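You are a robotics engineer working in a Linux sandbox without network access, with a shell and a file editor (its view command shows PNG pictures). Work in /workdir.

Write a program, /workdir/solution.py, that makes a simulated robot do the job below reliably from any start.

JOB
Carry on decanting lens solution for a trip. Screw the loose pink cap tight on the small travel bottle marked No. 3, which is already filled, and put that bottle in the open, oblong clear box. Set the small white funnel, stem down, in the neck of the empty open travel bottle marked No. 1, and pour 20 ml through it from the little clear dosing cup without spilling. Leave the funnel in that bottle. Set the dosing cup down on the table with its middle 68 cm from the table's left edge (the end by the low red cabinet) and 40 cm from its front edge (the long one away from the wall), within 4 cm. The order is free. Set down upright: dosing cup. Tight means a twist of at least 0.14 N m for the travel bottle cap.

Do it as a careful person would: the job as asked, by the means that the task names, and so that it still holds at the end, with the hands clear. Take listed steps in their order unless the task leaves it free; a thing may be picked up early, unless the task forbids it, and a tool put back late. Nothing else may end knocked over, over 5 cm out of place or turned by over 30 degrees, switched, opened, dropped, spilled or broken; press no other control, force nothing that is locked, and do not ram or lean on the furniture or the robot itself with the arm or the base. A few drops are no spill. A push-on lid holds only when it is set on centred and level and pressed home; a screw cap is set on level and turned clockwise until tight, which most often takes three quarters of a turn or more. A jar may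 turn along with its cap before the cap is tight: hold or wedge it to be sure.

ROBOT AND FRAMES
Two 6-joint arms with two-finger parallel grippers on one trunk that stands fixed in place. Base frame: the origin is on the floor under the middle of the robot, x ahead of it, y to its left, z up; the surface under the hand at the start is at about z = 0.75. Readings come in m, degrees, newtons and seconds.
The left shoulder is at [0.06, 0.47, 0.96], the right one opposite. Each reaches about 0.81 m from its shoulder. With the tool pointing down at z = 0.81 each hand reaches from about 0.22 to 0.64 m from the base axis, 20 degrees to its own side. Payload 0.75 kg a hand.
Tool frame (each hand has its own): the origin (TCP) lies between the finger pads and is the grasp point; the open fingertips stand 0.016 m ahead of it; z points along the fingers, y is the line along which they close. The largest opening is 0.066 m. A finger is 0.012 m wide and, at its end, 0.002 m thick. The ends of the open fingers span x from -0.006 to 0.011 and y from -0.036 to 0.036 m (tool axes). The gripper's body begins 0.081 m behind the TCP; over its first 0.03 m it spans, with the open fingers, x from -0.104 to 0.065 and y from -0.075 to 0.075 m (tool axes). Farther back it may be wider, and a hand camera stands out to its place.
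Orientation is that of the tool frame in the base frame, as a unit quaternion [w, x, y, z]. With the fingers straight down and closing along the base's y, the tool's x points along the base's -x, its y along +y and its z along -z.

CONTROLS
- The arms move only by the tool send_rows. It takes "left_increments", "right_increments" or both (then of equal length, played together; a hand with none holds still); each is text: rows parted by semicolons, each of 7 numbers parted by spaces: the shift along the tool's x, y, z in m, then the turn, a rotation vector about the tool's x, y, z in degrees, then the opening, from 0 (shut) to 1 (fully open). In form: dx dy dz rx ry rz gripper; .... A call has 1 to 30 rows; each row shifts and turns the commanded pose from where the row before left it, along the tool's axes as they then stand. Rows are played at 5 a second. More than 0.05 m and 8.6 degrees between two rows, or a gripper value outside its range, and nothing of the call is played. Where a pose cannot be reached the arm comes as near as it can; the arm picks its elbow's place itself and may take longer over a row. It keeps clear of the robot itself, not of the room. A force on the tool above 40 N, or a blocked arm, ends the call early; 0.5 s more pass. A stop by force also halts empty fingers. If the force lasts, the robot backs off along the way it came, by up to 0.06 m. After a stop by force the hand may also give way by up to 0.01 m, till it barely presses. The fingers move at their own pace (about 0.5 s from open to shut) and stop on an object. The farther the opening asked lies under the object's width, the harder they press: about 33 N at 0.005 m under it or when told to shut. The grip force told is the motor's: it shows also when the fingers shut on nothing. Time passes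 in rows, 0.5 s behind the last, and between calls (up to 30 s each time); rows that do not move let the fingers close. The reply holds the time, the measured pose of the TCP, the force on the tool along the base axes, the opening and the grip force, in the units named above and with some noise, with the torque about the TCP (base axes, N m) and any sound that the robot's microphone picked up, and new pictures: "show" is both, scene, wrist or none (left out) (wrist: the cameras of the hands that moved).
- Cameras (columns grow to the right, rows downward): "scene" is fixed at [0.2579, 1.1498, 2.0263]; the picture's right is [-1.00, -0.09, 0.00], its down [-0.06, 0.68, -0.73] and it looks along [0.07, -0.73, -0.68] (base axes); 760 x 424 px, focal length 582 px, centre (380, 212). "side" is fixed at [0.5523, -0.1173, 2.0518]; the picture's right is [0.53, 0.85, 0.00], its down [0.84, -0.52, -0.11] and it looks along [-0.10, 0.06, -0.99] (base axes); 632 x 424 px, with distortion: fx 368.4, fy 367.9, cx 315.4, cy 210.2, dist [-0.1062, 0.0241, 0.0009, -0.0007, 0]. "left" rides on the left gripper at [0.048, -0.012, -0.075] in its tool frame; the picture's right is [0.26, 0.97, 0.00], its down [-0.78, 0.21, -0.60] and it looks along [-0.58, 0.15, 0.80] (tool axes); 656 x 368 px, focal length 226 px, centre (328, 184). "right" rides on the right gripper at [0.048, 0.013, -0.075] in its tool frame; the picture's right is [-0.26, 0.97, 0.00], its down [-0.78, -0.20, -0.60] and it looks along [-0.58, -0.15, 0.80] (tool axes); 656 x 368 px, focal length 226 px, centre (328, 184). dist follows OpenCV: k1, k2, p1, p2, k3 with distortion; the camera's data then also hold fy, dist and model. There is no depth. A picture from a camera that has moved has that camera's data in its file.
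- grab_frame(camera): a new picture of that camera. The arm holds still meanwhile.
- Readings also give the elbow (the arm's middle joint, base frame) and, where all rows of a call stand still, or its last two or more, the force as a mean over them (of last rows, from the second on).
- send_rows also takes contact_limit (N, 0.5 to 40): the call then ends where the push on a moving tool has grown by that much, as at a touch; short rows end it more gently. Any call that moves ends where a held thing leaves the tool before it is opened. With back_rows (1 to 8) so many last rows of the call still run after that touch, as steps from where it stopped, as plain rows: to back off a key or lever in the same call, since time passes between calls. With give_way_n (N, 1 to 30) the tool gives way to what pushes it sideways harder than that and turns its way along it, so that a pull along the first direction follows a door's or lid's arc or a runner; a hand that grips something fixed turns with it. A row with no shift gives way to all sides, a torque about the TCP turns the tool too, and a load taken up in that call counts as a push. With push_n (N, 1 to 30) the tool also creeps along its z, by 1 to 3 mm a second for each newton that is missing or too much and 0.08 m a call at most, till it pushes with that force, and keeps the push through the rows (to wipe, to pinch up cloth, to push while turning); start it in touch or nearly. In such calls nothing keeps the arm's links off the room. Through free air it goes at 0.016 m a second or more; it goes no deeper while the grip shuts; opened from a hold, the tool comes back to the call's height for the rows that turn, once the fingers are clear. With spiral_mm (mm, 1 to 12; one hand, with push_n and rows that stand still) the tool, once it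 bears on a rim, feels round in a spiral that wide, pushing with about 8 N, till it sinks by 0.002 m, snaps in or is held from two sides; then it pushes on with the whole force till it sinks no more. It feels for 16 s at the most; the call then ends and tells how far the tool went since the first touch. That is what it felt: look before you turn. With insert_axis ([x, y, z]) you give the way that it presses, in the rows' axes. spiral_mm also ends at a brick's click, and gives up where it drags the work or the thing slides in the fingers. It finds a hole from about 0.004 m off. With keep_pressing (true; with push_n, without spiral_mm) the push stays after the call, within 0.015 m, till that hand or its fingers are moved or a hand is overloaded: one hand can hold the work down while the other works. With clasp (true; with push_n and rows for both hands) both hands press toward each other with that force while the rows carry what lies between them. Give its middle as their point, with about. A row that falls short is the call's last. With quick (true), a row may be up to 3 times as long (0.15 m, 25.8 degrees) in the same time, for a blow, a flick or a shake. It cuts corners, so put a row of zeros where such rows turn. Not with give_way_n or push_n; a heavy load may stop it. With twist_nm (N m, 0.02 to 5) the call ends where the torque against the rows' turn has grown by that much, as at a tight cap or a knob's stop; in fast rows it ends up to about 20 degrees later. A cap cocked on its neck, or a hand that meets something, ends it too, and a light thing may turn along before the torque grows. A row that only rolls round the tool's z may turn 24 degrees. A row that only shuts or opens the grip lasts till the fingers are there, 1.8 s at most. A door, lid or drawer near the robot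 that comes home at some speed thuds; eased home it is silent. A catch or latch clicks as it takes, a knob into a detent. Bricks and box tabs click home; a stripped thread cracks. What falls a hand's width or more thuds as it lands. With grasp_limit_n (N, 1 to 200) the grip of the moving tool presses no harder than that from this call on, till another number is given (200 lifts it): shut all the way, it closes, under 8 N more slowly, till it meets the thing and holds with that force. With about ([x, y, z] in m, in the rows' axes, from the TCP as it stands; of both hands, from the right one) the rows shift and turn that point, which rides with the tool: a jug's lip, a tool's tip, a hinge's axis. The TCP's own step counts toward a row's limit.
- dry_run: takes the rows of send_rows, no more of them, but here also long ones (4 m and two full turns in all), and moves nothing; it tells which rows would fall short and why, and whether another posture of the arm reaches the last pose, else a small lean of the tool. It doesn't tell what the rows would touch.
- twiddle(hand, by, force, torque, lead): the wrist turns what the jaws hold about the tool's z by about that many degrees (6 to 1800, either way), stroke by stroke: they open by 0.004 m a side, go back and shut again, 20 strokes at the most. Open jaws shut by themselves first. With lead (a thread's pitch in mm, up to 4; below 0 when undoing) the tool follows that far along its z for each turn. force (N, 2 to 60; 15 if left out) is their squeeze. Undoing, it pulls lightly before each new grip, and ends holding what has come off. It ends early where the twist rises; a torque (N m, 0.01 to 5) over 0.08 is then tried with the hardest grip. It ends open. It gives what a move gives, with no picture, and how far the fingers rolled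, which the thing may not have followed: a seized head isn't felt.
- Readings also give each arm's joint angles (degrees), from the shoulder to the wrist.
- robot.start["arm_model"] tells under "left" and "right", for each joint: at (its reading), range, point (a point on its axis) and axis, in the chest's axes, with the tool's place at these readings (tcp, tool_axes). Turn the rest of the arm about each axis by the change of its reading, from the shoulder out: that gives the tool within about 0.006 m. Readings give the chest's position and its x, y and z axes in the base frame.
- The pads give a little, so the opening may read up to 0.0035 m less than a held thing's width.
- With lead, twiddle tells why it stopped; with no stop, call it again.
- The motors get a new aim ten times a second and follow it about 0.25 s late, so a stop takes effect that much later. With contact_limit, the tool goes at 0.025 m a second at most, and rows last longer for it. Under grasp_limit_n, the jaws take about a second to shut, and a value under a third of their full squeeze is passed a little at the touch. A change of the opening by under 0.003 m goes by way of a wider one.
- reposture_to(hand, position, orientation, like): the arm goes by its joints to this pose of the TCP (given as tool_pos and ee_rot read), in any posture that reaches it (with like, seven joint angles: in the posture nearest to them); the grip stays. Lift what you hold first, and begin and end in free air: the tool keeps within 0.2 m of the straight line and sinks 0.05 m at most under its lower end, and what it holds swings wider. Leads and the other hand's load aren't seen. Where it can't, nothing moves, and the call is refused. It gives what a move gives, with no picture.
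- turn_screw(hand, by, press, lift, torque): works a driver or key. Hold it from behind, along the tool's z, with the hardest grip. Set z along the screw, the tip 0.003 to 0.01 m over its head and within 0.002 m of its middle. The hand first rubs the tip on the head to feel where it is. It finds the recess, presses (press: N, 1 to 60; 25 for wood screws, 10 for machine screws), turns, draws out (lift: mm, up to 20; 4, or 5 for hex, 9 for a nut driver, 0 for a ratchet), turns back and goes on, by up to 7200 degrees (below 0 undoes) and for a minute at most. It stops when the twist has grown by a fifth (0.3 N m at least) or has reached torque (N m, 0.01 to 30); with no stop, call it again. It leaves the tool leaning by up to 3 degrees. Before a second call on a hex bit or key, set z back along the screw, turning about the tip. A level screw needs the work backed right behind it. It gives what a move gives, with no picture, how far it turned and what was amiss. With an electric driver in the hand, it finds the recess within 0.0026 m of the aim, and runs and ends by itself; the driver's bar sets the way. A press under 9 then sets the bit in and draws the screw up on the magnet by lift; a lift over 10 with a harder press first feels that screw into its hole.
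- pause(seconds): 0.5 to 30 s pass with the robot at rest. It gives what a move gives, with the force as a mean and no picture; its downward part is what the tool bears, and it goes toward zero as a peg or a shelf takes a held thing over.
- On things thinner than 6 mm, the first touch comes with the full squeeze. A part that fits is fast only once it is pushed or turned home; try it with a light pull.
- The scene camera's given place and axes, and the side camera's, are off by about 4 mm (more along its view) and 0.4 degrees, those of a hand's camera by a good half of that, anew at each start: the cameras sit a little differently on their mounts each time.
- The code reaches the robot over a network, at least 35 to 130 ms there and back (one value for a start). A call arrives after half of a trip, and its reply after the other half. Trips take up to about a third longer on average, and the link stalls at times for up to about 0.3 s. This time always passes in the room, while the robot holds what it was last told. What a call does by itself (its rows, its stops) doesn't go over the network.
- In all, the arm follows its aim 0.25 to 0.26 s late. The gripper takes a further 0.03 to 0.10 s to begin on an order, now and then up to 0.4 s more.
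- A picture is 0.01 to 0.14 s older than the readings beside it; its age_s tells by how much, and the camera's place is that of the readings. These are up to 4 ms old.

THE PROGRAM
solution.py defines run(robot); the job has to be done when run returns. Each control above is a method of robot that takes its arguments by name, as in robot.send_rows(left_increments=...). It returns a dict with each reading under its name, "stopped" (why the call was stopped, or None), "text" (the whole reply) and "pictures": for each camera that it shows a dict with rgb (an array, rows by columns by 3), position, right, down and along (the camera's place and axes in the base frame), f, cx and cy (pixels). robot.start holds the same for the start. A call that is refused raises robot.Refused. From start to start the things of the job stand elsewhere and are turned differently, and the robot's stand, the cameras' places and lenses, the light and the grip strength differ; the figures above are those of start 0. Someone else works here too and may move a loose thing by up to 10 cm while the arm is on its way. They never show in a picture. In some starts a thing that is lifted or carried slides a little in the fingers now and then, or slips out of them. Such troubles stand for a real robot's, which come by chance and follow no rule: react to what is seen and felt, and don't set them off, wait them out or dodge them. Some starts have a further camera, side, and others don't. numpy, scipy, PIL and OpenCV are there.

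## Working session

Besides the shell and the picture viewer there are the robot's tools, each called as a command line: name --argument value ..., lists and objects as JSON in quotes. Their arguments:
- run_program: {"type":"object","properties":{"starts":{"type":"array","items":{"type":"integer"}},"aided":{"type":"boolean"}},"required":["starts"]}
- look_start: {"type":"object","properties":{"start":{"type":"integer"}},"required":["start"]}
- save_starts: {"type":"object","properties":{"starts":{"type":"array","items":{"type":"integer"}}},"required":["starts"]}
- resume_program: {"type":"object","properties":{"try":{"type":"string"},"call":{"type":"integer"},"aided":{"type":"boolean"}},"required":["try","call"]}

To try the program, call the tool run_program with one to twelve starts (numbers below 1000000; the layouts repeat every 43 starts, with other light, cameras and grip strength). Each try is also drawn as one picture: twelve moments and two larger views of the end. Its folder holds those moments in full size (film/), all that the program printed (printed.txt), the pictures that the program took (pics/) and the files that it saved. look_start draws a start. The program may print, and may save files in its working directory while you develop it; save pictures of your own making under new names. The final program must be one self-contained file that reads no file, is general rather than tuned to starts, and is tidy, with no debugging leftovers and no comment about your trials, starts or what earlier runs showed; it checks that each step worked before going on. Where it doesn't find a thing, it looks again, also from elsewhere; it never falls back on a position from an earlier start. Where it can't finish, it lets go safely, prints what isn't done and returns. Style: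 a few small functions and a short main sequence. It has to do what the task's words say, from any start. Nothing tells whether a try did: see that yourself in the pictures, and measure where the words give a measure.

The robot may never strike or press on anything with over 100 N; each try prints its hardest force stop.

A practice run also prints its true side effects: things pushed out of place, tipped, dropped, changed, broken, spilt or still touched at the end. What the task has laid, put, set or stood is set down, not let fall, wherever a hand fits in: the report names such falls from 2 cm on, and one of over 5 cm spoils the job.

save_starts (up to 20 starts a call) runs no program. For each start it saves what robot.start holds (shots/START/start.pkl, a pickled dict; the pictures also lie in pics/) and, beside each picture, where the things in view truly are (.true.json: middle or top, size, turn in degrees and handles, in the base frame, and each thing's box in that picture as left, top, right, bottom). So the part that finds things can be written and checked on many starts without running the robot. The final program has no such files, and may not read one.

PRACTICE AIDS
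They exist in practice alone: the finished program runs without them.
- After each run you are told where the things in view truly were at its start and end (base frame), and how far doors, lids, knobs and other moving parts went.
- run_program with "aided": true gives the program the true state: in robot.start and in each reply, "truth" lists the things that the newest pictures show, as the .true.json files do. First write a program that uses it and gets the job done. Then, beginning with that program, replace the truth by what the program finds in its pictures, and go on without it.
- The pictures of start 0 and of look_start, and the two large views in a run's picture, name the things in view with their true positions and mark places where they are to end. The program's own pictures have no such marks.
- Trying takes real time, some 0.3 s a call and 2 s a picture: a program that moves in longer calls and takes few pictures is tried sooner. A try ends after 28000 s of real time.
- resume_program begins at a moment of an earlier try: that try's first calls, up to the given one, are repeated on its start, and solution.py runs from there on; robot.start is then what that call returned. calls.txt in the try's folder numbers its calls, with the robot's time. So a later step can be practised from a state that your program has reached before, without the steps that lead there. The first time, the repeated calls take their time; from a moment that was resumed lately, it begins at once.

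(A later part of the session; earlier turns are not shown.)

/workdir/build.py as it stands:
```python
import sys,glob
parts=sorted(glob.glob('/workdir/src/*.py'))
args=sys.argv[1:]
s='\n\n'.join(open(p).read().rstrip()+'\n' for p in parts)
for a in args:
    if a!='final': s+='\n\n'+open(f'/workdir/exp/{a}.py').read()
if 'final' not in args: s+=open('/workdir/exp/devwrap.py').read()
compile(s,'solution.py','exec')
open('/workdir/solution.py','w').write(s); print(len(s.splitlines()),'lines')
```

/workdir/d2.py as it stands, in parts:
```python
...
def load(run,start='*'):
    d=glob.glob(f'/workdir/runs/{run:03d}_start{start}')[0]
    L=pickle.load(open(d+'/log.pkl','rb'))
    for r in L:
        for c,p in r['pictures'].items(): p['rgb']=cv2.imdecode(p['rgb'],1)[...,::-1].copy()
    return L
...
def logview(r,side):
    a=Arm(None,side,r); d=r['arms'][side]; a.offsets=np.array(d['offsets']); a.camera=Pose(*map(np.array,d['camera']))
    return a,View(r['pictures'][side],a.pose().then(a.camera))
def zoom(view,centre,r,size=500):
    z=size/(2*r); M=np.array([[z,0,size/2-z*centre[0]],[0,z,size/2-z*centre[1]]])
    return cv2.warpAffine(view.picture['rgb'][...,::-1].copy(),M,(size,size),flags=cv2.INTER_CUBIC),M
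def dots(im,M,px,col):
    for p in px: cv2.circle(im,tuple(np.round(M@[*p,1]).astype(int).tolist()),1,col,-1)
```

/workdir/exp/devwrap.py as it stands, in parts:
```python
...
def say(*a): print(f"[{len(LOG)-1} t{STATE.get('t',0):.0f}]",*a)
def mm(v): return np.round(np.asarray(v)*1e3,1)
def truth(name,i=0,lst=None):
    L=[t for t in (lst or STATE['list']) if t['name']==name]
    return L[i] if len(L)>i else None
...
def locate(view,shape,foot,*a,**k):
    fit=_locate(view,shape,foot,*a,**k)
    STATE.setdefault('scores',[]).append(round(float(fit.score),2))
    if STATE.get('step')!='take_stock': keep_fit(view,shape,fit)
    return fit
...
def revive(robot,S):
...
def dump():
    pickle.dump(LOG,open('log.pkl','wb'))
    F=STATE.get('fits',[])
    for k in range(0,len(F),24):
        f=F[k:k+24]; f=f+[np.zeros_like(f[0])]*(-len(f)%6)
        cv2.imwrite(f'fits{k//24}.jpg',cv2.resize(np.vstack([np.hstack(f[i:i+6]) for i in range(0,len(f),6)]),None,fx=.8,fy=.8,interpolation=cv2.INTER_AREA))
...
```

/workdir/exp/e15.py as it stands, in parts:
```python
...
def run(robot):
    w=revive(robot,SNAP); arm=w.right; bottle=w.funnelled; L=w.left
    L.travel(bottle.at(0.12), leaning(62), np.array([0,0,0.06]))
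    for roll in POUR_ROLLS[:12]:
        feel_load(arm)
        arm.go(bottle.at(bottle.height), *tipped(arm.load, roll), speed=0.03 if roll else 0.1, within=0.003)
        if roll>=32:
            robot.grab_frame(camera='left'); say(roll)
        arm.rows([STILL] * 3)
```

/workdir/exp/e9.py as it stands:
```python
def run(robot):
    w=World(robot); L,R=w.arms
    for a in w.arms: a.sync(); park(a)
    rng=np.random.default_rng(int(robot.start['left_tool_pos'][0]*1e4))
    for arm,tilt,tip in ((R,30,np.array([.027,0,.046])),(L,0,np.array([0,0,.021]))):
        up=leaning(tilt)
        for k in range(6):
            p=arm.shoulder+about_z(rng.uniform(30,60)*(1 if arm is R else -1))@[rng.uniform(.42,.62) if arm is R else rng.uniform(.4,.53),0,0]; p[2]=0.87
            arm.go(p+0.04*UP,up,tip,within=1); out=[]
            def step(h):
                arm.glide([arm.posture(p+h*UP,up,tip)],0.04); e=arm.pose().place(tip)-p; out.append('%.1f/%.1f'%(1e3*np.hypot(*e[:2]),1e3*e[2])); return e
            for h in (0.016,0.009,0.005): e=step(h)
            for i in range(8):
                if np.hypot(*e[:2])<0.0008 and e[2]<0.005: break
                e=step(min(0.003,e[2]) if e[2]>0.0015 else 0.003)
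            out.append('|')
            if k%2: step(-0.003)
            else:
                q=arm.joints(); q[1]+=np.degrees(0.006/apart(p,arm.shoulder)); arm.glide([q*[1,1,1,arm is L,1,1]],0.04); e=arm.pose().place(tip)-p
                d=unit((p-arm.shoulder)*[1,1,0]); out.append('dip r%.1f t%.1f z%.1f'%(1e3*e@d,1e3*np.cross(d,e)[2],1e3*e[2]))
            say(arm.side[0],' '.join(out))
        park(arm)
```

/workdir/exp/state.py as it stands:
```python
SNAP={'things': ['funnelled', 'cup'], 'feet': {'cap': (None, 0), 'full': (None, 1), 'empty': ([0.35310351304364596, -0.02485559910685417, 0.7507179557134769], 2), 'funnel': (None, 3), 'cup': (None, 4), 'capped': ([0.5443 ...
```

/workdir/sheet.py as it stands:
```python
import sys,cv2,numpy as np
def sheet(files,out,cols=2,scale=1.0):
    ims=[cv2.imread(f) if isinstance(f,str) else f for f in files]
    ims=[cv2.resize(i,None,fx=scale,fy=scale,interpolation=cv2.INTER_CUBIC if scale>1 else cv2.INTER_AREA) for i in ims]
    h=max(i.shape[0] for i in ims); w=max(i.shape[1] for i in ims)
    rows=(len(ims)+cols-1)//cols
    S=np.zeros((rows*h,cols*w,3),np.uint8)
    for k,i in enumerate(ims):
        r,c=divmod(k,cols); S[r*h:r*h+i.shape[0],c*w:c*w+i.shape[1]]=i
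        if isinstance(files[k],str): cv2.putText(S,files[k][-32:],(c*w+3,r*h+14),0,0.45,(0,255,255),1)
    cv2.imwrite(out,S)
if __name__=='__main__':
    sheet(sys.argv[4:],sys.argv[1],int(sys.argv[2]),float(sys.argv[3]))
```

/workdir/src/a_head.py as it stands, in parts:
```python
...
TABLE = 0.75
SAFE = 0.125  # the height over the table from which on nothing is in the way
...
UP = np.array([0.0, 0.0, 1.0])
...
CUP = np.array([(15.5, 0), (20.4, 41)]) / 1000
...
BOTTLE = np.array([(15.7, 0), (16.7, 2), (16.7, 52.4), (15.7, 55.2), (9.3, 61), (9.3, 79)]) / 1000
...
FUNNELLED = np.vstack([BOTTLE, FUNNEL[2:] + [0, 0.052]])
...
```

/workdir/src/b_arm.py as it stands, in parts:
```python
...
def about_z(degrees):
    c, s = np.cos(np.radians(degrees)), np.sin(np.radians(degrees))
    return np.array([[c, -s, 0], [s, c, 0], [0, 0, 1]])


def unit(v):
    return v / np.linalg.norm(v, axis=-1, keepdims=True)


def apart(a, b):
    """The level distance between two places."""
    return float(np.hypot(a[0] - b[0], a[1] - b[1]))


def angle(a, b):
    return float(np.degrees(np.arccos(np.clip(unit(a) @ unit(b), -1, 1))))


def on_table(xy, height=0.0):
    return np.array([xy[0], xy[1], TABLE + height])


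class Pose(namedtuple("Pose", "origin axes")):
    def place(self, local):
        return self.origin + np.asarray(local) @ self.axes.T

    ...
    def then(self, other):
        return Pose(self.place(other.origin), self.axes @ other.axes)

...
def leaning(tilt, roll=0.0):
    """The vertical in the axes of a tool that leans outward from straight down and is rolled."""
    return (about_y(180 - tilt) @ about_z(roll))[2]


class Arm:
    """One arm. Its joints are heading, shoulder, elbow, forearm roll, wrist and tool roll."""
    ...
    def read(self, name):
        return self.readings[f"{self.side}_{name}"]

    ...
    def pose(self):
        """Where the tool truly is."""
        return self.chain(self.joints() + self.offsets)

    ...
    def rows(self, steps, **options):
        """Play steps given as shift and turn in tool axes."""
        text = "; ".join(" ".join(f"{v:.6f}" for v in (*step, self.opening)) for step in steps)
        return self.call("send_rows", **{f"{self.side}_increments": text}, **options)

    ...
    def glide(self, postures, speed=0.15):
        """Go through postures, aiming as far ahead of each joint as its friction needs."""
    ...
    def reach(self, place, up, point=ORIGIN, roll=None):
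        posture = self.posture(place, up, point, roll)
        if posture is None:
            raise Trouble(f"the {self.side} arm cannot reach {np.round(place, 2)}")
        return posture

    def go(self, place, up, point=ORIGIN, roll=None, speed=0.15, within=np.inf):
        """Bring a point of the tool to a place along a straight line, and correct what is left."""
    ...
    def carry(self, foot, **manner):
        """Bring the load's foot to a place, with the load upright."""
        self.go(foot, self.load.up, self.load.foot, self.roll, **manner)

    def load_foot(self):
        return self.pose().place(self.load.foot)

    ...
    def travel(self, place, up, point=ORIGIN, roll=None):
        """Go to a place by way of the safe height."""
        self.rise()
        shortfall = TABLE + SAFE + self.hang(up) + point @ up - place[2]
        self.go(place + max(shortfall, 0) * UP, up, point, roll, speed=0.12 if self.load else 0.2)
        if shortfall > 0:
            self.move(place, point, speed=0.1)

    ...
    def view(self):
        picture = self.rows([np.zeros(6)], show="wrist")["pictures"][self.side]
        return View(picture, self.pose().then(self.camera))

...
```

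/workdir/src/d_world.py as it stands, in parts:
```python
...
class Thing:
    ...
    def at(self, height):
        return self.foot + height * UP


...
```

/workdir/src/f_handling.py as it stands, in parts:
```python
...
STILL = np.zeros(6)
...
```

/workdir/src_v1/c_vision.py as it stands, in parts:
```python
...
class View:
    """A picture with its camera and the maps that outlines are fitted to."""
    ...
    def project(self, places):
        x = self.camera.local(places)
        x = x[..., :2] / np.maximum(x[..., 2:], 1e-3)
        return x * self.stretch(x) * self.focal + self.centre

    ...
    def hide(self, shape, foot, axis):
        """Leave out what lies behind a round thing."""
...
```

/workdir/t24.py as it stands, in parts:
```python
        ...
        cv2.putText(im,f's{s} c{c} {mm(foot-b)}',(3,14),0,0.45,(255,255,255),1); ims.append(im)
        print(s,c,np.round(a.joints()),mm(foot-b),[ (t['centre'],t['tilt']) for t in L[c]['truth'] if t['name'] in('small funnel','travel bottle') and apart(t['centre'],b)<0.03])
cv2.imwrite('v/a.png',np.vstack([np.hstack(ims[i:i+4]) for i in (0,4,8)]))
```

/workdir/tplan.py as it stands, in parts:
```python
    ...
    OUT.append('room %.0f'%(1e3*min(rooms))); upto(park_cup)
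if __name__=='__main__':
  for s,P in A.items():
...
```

```bash
cd /workdir; cat > t29.py <<'E'
from d2 import *
def pourpics(run,s,out,r=70):
    L=load(run,s); ims=[]
    for c,x in enumerate(L):
        if x['call']=='grab_frame' and 'left' in x['pictures']:
            last=[y for y in L[:c+1] if 'left_tool_pos' in y][-1]
            a=Arm(None,'left',dict(last,pictures=x['pictures'])); d=x['arms']['left']; a.offsets=np.array(d['offsets']); a.camera=Pose(*map(np.array,d['camera']))
            v=View(x['pictures']['left'],a.pose().then(a.camera))
            T={t['name']:t for t in x['truth']}
            f=np.array(T['small funnel']['centre'])
            im,M=zoom(v,v.project(f+[0.025,0,0.02]),r,380); im=cv2.rotate(im,cv2.ROTATE_180)
            cv2.putText(im,f"c{c} tilt {T.get('dosing cup',{}).get('tilt')}",(3,14),0,0.5,(255,255,255),1); ims.append(im)
    ims+= [np.zeros_like(ims[0])]*(-len(ims)%4)
    cv2.imwrite(out,np.vstack([np.hstack(ims[i:i+4]) for i in range(0,len(ims),4)]))
if __name__=='__main__': pourpics(int(sys.argv[1]),sys.argv[2],'v/p.png',int(sys.argv[3]))
E
python3 t29.py 31 8 110
```

```text
(no output)
```

View /workdir/v/p.png

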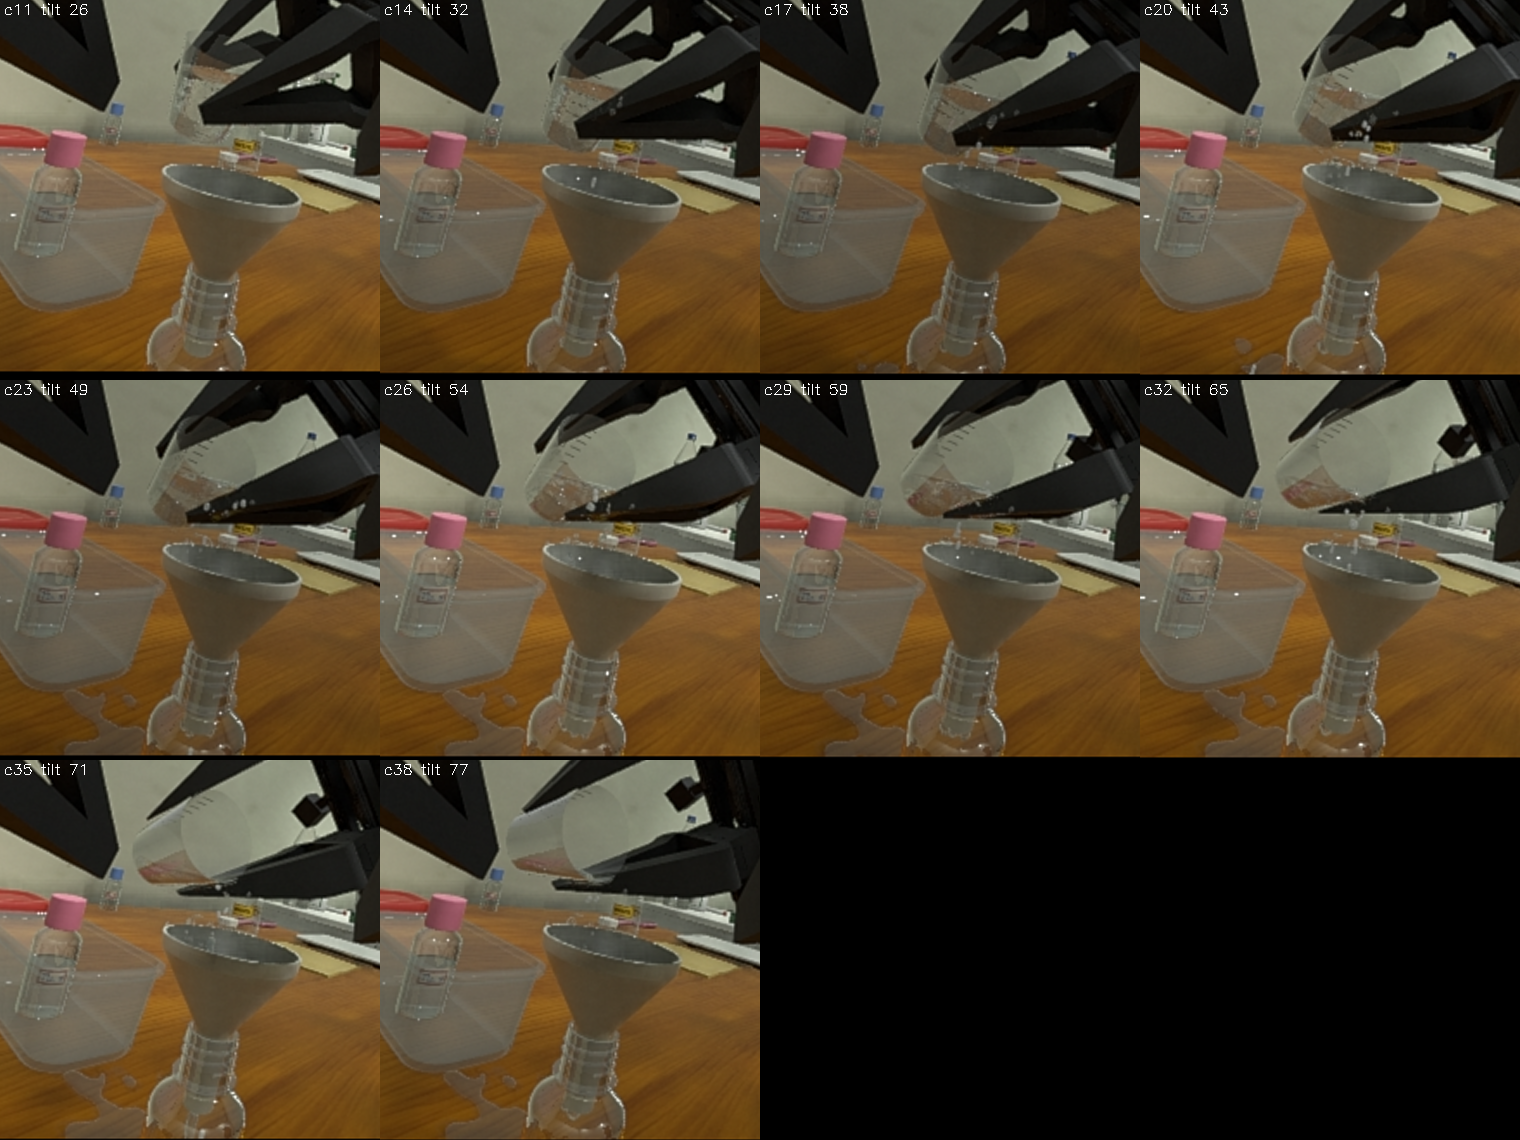

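```bash
cd /workdir; cat > exp/e16.py <<'E'
def tipped2(load, roll, P):
    up = about_z(roll) @ load.up
    downhill, ahead = (v / max(np.linalg.norm(v), 0.3) for v in (load.up * (up @ load.up) - up, load.up - up * (up @ load.up)))
    lip = load.foot + CUP[-1, 1] * load.up + CUP[-1, 0] * downhill
    t=angle(up, load.up)
    return up, lip - 1e-3*np.interp(t,*P['ahead']) * ahead - 1e-3*P.get('side',0)*np.cross(up,ahead) - np.interp(t, [0, 20, 35, 55, 80], [0.06, 0.05, 0.035, 0.026, 0.02]) * up
def run(robot):
    w=revive(robot,SNAP); arm=w.right; bottle=w.funnelled; L=w.left; top=bottle.at(bottle.height)
    if P.get('level'):
        L.travel(arm.load_foot()+0.02*UP, leaning(75), np.array([0,0,0.05])); L.view()
    L.travel(bottle.at(0.12), leaning(62), np.array([0,0,0.06]))
    for roll in (0,15,26):
        arm.go(top, *tipped2(arm.load, roll, P), speed=0.06, within=0.003)
    for rolls,speed in P['legs']:
        arm.up=tipped2(arm.load,rolls[-1],P)[0]
        arm.glide([arm.reach(top,*tipped2(arm.load,r,P)) for r in rolls],speed)
        robot.grab_frame(camera='left')
        say(rolls[-1],'miss',mm(arm.pose().place(tipped2(arm.load,rolls[-1],P)[1])-top))
    arm.rows([STILL]*15); robot.grab_frame(camera='left')
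    for roll in (110, 70, 35, 0):
        arm.go(top+0.008*UP, *tipped2(arm.load, roll, P), speed=0.1)
    arm.carry(bottle.at(SAFE) + 0.125 * unit((arm.shoulder - bottle.foot) * [1, 1, 0]))
    L.travel(bottle.at(0.03), leaning(35), np.array([0,0,0.13])); L.view()
    if P.get('level'):
        L.travel(bottle.at(0.04), leaning(70), np.array([0,0,0.045])); L.view()
E
cat > px.sh <<'E'
#!/bin/bash
echo "P=dict($1)" > exp/par.py; python3 build.py common hooks state par e16
E
chmod +x px.sh; ./px.sh "level=1,ahead=([30,60],[0,0]),legs=[((33,40,47,54,61,68,75),0.04),((83,91,100,110,122,136,150),0.06)]"
```

```text
1451 lines
```

resume_program --try "029_start8" --call 226 --aided true

```text
start 8: the program ran to its end; ended at 603 s after 29 calls; force stops 0; side effects: dosing cup is still touched; picture: runs/032_start8/film.png
truly, at the start (base frame, m): travel bottle middle [0.492, 0.197, 0.79], turned 48.0 degrees; travel box middle [0.535, -0.078, 0.78], turned -4.0 degrees; small funnel middle [0.247, 0.188, 0.778], turned -153.0 degrees; travel bottle middle [0.347, -0.026, 0.79], turned 146.0 degrees; dosing cup middle [0.478, -0.246, 0.771], turned 8.0 degrees; table top [0.665, -0.02, 0.75], turned -90.0 degrees; travel bottle cap middle [0.38, 0.19, 0.761], turned -90.0 degrees
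truly, at the end (base frame, m): travel bottle middle [0.54, -0.075, 0.794], turned -112.0 degrees; travel box middle [0.535, -0.078, 0.78], turned -4.0 degrees; small funnel middle [0.347, -0.026, 0.833], turned -154.0 degrees; travel bottle middle [0.347, -0.026, 0.79], turned 146.0 degrees; dosing cup middle [0.275, -0.133, 0.898], turned 37.0 degrees; table top [0.665, -0.02, 0.75], turned -90.0 degrees; travel bottle cap middle [0.54, -0.075, 0.827], turned -79.0 degrees
[12 t552] 75 miss [-0.5 -1.6 -2.4]
[16 t568] 150 miss [ 0.7 -2.1 -5.9]
```

```bash
cd /workdir; cat > t30.py <<'E'
from d2 import *
L=load(int(sys.argv[1]),sys.argv[2]); ims=[cv2.rotate(x['pictures']['left']['rgb'][...,::-1].copy(),cv2.ROTATE_180) for x in L[1:] if 'left' in x['pictures']]
k=[int(a) for a in sys.argv[3:]]
if k: ims=[ims[i] for i in k]
ims+=[np.zeros_like(ims[0])]*(-len(ims)%2)
cv2.imwrite('v/p.png',np.vstack([np.hstack(ims[i:i+2]) for i in range(0,len(ims),2)]))
E
python3 t30.py 32 8
```

```text
(no output)
```

View /workdir/v/p.png

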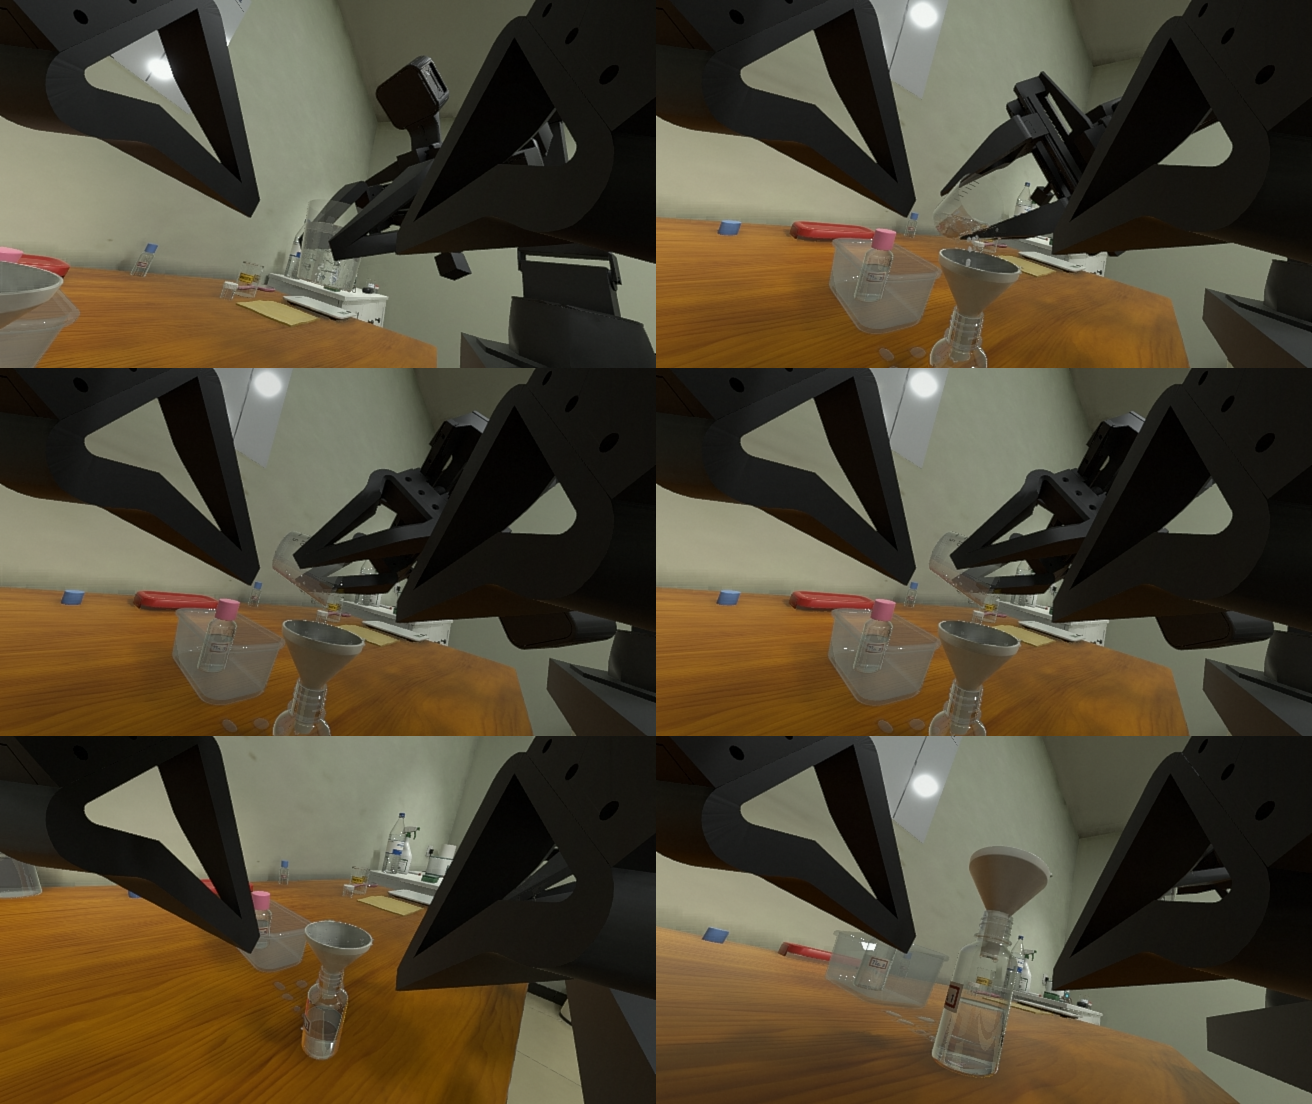

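```bash
cd /workdir; cat > t31.py <<'E'
from d2 import *
L=load(32,8); C=[c for c,x in enumerate(L) if c and 'left' in x['pictures']]
ims=[]
for c,name,shape in ((C[0],'dosing cup',CUP),(C[-1],'travel bottle',BOTTLE)):
    a,v=logview(L[c],'left'); t=min([t for t in L[c]['truth'] if t['name']==name],key=lambda t:apart(t['centre'],a.pose().origin))
    foot=np.array([*t['centre'][:2],t['foot_top_z'][0]])+[0.007,0.001,0]
    if name!='dosing cup': foot=locate(v,FUNNELLED,foot).foot
    print(t,foot,v.camera.origin)
    im,M=zoom(v,v.project(foot+shape[-1,1]/2*UP),70 if name=='dosing cup' else 100,800)
    side=unit(np.cross(UP,v.camera.origin-foot))
    for z in np.arange(0,shape[-1,1]+1e-4,0.005):
        for s in (1,-1): dots(im,M,v.project([foot+z*UP+s*side*np.interp(z,shape[:,1],shape[:,0])]),(0,255,0))
    ims.append(cv2.rotate(im,cv2.ROTATE_180))
cv2.imwrite('v/p.png',np.hstack(ims))
E
python3 t31.py; cat shots/8/pics/000_side.true.json | head -c 1800
```

```text
{'name': 'dosing cup', 'centre': [0.279, -0.131, 0.899], 'size': [0.041, 0.041, 0.042], 'yaw': 37.0, 'tilt': 0, 'foot_top_z': [0.878, 0.92]} [ 0.286 -0.13   0.878] [ 0.2296 -0.0066  0.8872]
{'name': 'travel bottle', 'centre': [0.347, -0.026, 0.79], 'size': [0.034, 0.034, 0.08], 'yaw': 146.0, 'tilt': 0, 'foot_top_z': [0.75, 0.829]} [ 0.3379 -0.0164  0.7575] [0.2797 0.0807 0.7895]
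{"time_s": 0.0, "things": [{"name": "travel bottle", "centre": [0.492, 0.197, 0.79], "size": [0.034, 0.034, 0.08], "yaw": 48.0, "tilt": 0, "foot_top_z": [0.75, 0.829], "box": [281, 285, 294, 299]}, {"name": "travel box", "centre": [0.535, -0.078, 0.78], "size": [0.162, 0.09, 0.061], "yaw": -4.0, "tilt": 0, "foot_top_z": [0.75, 0.811], "box": [207, 180, 270, 223]}, {"name": "small funnel", "centre": [0.247, 0.188, 0.778], "size": [0.051, 0.051, 0.056], "yaw": -153.0, "tilt": 0, "foot_top_z": [0.75, 0.806], "box": [368, 246, 382, 266]}, {"name": "travel bottle", "centre": [0.347, -0.026, 0.79], "size": [0.034, 0.034, 0.08], "yaw": 146.0, "tilt": 0, "foot_top_z": [0.75, 0.829], "box": [303, 190, 315, 206]}, {"name": "dosing cup", "centre": [0.478, -0.246, 0.771], "size": [0.041, 0.041, 0.042], "yaw": 8.0, "tilt": 0, "foot_top_z": [0.75, 0.792], "box": [233, 137, 248, 152]}, {"name": "table", "top": [0.665, -0.02, 0.75], "size": [0.86, 0.38], "yaw": -90.0}, {"name": "travel bottle cap", "centre": [0.38, 0.19, 0.761], "size": [0.026, 0.026, 0.022], "yaw": -90.0, "tilt": 0, "foot_top_z": [0.75, 0.772], "box": [321, 270, 330, 281]}]}
```

View /workdir/v/p.png

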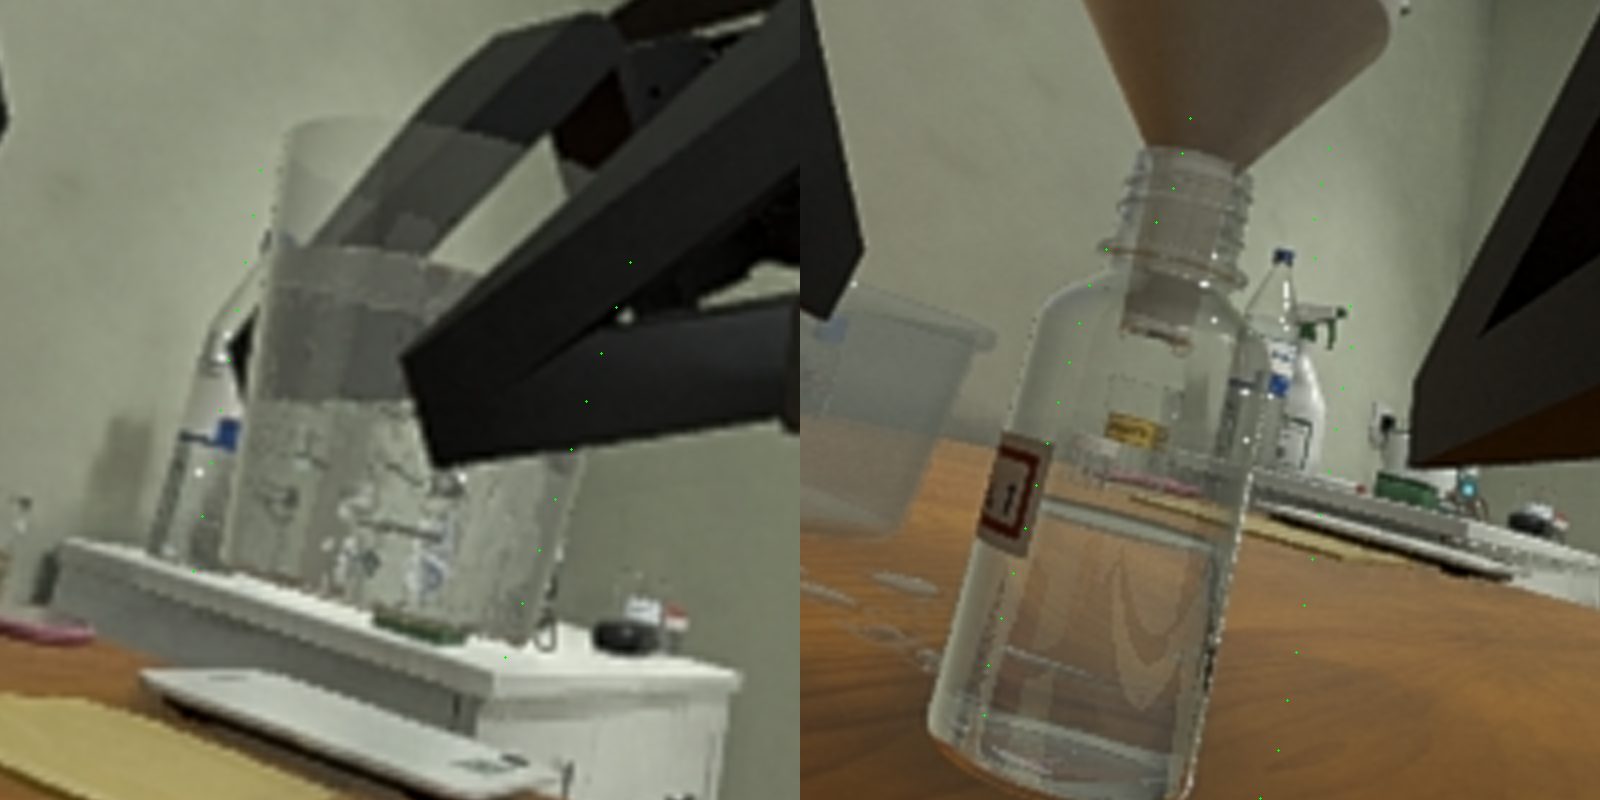

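```bash
cd /workdir; ./px.sh "ahead=([30,60],[-50,-50]),legs=[((33,40,47,54,61,68,75),0.08),((83,91,100,110,122,136,150),0.1)]"
```

```text
1451 lines
```

resume_program --try "029_start8" --call 226 --aided true

```text
start 8: the program ran to its end; ended at 581 s after 22 calls; force stops 0; side effects: spilled 25 ml or g; dosing cup is still touched; something was spilt; picture: runs/033_start8/film.png
truly, at the start (base frame, m): travel bottle middle [0.492, 0.197, 0.79], turned 48.0 degrees; travel box middle [0.535, -0.078, 0.78], turned -4.0 degrees; small funnel middle [0.247, 0.188, 0.778], turned -153.0 degrees; travel bottle middle [0.347, -0.026, 0.79], turned 146.0 degrees; dosing cup middle [0.478, -0.246, 0.771], turned 8.0 degrees; table top [0.665, -0.02, 0.75], turned -90.0 degrees; travel bottle cap middle [0.38, 0.19, 0.761], turned -90.0 degrees
truly, at the end (base frame, m): travel bottle middle [0.54, -0.075, 0.794], turned -112.0 degrees; travel box middle [0.535, -0.078, 0.78], turned -4.0 degrees; small funnel middle [0.347, -0.026, 0.833], turned -154.0 degrees; travel bottle middle [0.347, -0.026, 0.79], turned 146.0 degrees; dosing cup middle [0.275, -0.133, 0.902], turned 40.0 degrees; table top [0.665, -0.02, 0.75], turned -90.0 degrees; travel bottle cap middle [0.54, -0.075, 0.827], turned -79.0 degrees
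[9 t542] 75 miss [-0.1 -2.1 -0.7]
[12 t552] 150 miss [-0.1 -0.2 -1.1]
```

```bash
cd /workdir; cat > exp/e17.py <<'E'
def tipped2(load, t, P):
    c=load.up[2]**2; roll=np.degrees(np.arccos((np.cos(np.radians(t))-c)/(1-c)))
    up = about_z(roll) @ load.up
    downhill, ahead = (v / max(np.linalg.norm(v), 0.3) for v in (load.up * (up @ load.up) - up, load.up - up * (up @ load.up)))
    lip = load.foot + CUP[-1, 1] * load.up + CUP[-1, 0] * downhill
    return up, lip - 1e-3*np.interp(t,*P['ahead']) * ahead - 1e-3*P.get('side',0)*np.cross(up,ahead) - np.interp(t, [0, 20, 35, 55, 80], [0.06, 0.05, 0.035, 0.026, 0.02]) * up
def run(robot):
    w=revive(robot,SNAP); arm=[a for a in w.arms if a.load][0]; bottle=w.funnelled; L=[a for a in w.arms if not a.load][0]; top=bottle.at(bottle.height)
    if P.get('watch',1): L.travel(bottle.at(0.035), leaning(68), np.array([0,0,0.06]))
    for t in (0,12,21):
        arm.go(top, *tipped2(arm.load, t, P), speed=0.06, within=0.003)
    for ts,speed in P['legs']:
        arm.up=tipped2(arm.load,ts[-1],P)[0]
        arm.glide([arm.reach(top,*tipped2(arm.load,t,P)) for t in ts],speed)
        arm.rows([STILL]*P.get('dwell',25))
        if P.get('watch',1): robot.grab_frame(camera=L.side)
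        else: robot.grab_frame(camera='scene')
        say(ts[-1],'miss',mm(arm.pose().place(tipped2(arm.load,ts[-1],P)[1])-top),'tilt %.1f'%angle(arm.pose().axes@arm.load.up,UP),truth('dosing cup') and truth('dosing cup')['tilt'])
    for t in (55, 28, 0):
        arm.go(top+0.008*UP, *tipped2(arm.load, t, P), speed=0.1)
    arm.carry(bottle.at(SAFE) + 0.125 * unit((arm.shoulder - bottle.foot) * [1, 1, 0])); arm.view()
    if P.get('watch',1): L.view()
    L.travel(bottle.at(0.0), leaning(25), np.array([0,0,0.15])); L.view()
E
sed -i 's/e16/e17/' px.sh; ./px.sh "ahead=([45,60],[5,0]),legs=[((27,33,39,45,50,55),0.04),((60,),0.04),((64,),0.04),((68,),0.04),((72,),0.04),((76,),0.04),((80,),0.04),((88,96,105),0.04)]"
```

```text
1449 lines
```

resume_program --try "029_start8" --call 226 --aided true

```text
start 8: the program ran to its end; ended at 655 s after 45 calls; force stops 0; side effects: dosing cup is still touched; picture: runs/034_start8/film.png
truly, at the start (base frame, m): travel bottle middle [0.492, 0.197, 0.79], turned 48.0 degrees; travel box middle [0.535, -0.078, 0.78], turned -4.0 degrees; small funnel middle [0.247, 0.188, 0.778], turned -153.0 degrees; travel bottle middle [0.347, -0.026, 0.79], turned 146.0 degrees; dosing cup middle [0.478, -0.246, 0.771], turned 8.0 degrees; table top [0.665, -0.02, 0.75], turned -90.0 degrees; travel bottle cap middle [0.38, 0.19, 0.761], turned -90.0 degrees
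truly, at the end (base frame, m): travel bottle middle [0.54, -0.075, 0.794], turned -112.0 degrees; travel box middle [0.535, -0.078, 0.78], turned -4.0 degrees; small funnel middle [0.347, -0.026, 0.833], turned -154.0 degrees; travel bottle middle [0.347, -0.026, 0.79], turned 146.0 degrees; dosing cup middle [0.277, -0.134, 0.9], turned 39.0 degrees; table top [0.665, -0.02, 0.75], turned -90.0 degrees; travel bottle cap middle [0.54, -0.075, 0.827], turned -79.0 degrees
[11 t555] 55 miss [ 2.1  0.1 -0.2] tilt 54.9 55
[14 t563] 60 miss [1.5 0.7 1.4] tilt 60.3 60
[17 t571] 64 miss [0.4 1.6 2.3] tilt 64.0 64
[20 t579] 68 miss [-1.1  0.1 -0.8] tilt 68.0 68
[23 t587] 72 miss [0.9 1.4 1.8] tilt 72.0 73
[26 t595] 76 miss [-0.3 -1.  -0.1] tilt 75.8 76
[29 t603] 80 miss [0.8 1.6 0.9] tilt 80.3 81
[34 t624] 105 miss [-1.7 -1.4 -5.9] tilt 104.2 106
```

```bash
cd /workdir; cat > t32.py <<'E'
from d2 import *
L=load(int(sys.argv[1]),sys.argv[2]); C=[c for c,x in enumerate(L) if c and ('left' in x['pictures'] or 'right' in x['pictures'])]
ims=[]
for c in C:
    x=L[c]; side='left' if 'left' in x['pictures'] else 'right'
    a,v=logview(dict([y for y in L[:c+1] if 'left_tool_pos' in y][-1],pictures=x['pictures'],arms=x['arms']),side)
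    f=[t for t in x['truth'] if t['name']=='small funnel'][0]['centre']; foot=on_table(f)+[0.007,0,0]
    px=v.project(foot+np.outer([0,0.04,0.08],UP)); r=0.6*np.linalg.norm(px[0]-px[2])*(1 if c!=C[-1] else 2.5)
    im,M=zoom(v,px[1] if c!=C[-1] else px[0],r,400); im=cv2.rotate(im,cv2.ROTATE_180); cv2.putText(im,f"c{c}",(3,14),0,0.5,(255,255,255),1); ims.append(im)
if len(sys.argv)>3: ims=ims[-int(sys.argv[3]):]
n=min(4,len(ims)); ims+=[np.zeros_like(ims[0])]*(-len(ims)%n)
cv2.imwrite('v/p.png',np.vstack([np.hstack(ims[i:i+n]) for i in range(0,len(ims),n)]))
E
python3 t32.py 34 8
```

```text
(no output)
```

View /workdir/v/p.png

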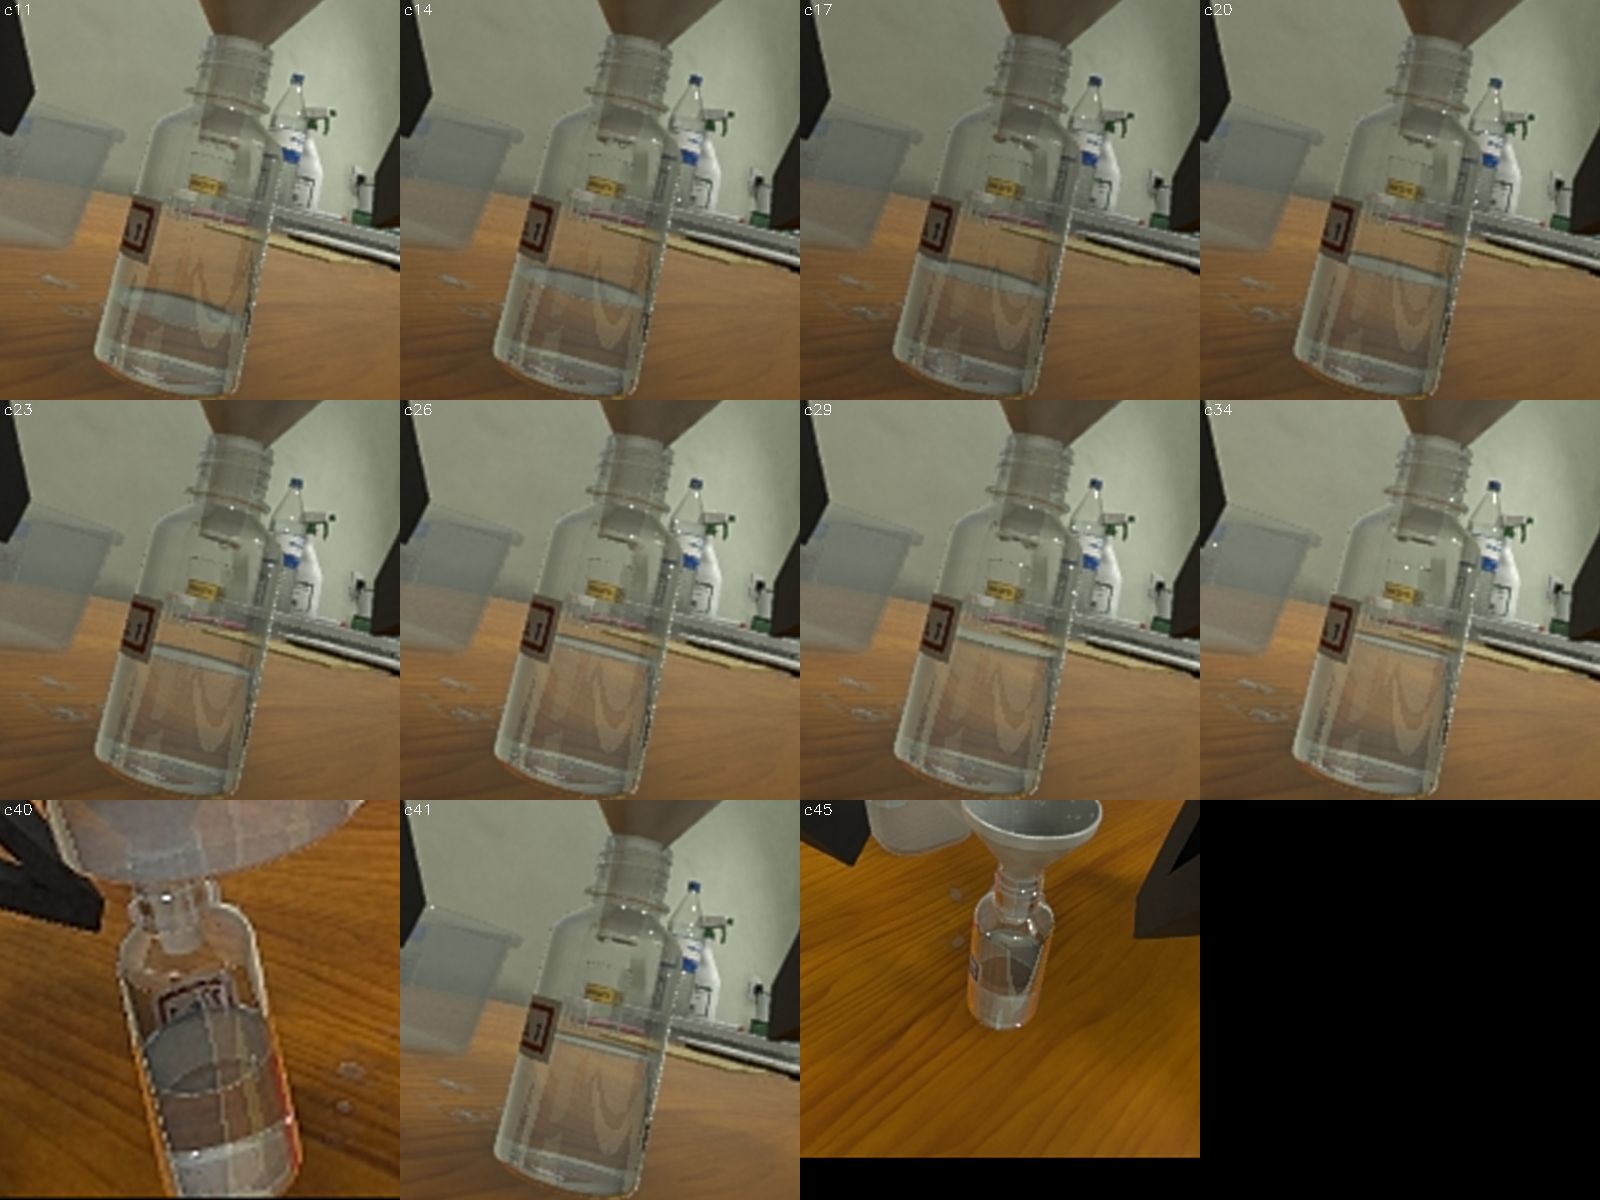

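```bash
cd /workdir; cat > t33.py <<'E'
from d2 import *
import re,os
out=[]
for d in sorted(glob.glob('runs/0[23]*')):
    run=int(d[5:8]); s=d.split('start')[1]
    if run<27 or not os.path.exists(d+'/dev.txt'): continue
    txt=open(d+'/dev.txt').read()
    m=re.findall(r'\[(\d+) t\d+\]\s+filled\? b1 (\S+)',txt); p=re.findall(r'\[(\d+) t\d+\] pour',txt)
    if not p: continue
    m=[int(c) for c,_ in m if int(c)>int(p[0])]
    if not m: continue
    L=load(run,s); c=m[0]; side=list(L[c]['pictures'])[0]
    W=L[c]['world']; pre=[k for k in range(int(p[0]),c) if side in L[k]['pictures']][-1]
    for k,tag in ((pre,'before'),(c,'after')):
        a,v=logview(L[k],side); ld=L[k]['world']['arms'][side]['load']
        out.append(dict(name=f'{run}_{s} {tag}',picture=v.picture,camera=tuple(v.camera),foot=np.array(L[k]['world']['feet']['funnelled'][0]),cup=(a.pose().place(ld[1]),a.pose().axes@ld[2])))
L=load(34,8); a,v=logview(L[40],'right'); ld=L[40]['world']['arms']['right']['load']
out.append(dict(name='34_8 after',picture=v.picture,camera=tuple(v.camera),foot=np.array(L[40]['world']['feet']['funnelled'][0]),cup=(a.pose().place(ld[1]),a.pose().axes@ld[2])))
pickle.dump(out,open('levels.pkl','wb')); print([o['name'] for o in out])
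E
python3 t33.py; cat > t34.py <<'E'
from d2 import *
ims=[]
for o in pickle.load(open('levels.pkl','rb')):
    if 'before' in o['name']: continue
    v=View(o['picture'],Pose(*o['camera'])); v.hide(CUP,*o['cup']); fit=locate(v,FUNNELLED,o['foot'],span=0.006)
    px=v.project(fit.foot+np.outer([0,0.03,0.06],fit.axis)); im,M=zoom(v,px[1],42,320); im=cv2.rotate(im,cv2.ROTATE_180)
    cv2.putText(im,o['name'],(3,14),0,0.5,(255,255,255),1); ims.append(im); print(o['name'],round(fit.score,2),mm(v.camera.origin-fit.foot),mm(fit.foot[2]-TABLE))
ims+=[np.zeros_like(ims[0])]*(-len(ims)%5)
cv2.imwrite('v/p.png',np.vstack([np.hstack(ims[i:i+5]) for i in range(0,len(ims),5)]))
E
python3 t34.py
```

```text
['27_0 before', '27_0 after', '27_1 before', '27_1 after', '27_3 before', '27_3 after', '28_0 before', '28_0 after', '28_13 before', '28_13 after', '28_23 before', '28_23 after', '28_3 before', '28_3 after', '29_13 before', '29_13 after', '29_2 before', '29_2 after', '29_23 before', '29_23 after', '29_3 before', '29_3 after', '29_8 before', '29_8 after', '34_8 after']
27_0 after 0.49 [-118.9 -155.8  178.6] 3.6
27_1 after 0.61 [-140.6 -146.8  183.6] 3.3
27_3 after 0.58 [-113.2 -170.2  181.9] 2.1
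28_0 after 0.53 [-127.6 -167.6  160.2] 1.9
28_13 after 0.67 [-127.9 -174.4  154.7] 0.8
28_23 after 0.59 [-168.8 -137.7  158.1] -0.9
28_3 after 0.55 [-116.3 -174.6  160.1] 0.5
29_13 after 0.66 [-126.3 -171.8  155.5] 0.8
29_2 after 0.55 [-154.  -155.1  156.7] -0.8
29_23 after 0.61 [-164.8 -133.8  160.5] -0.7
29_3 after 0.66 [-119.6 -180.4  158.6] 1.1
29_8 after 0.63 [-127.3 -171.4  159. ] 0.7
34_8 after 0.77 [-124.8 -172.2  158.8] 0.8
```

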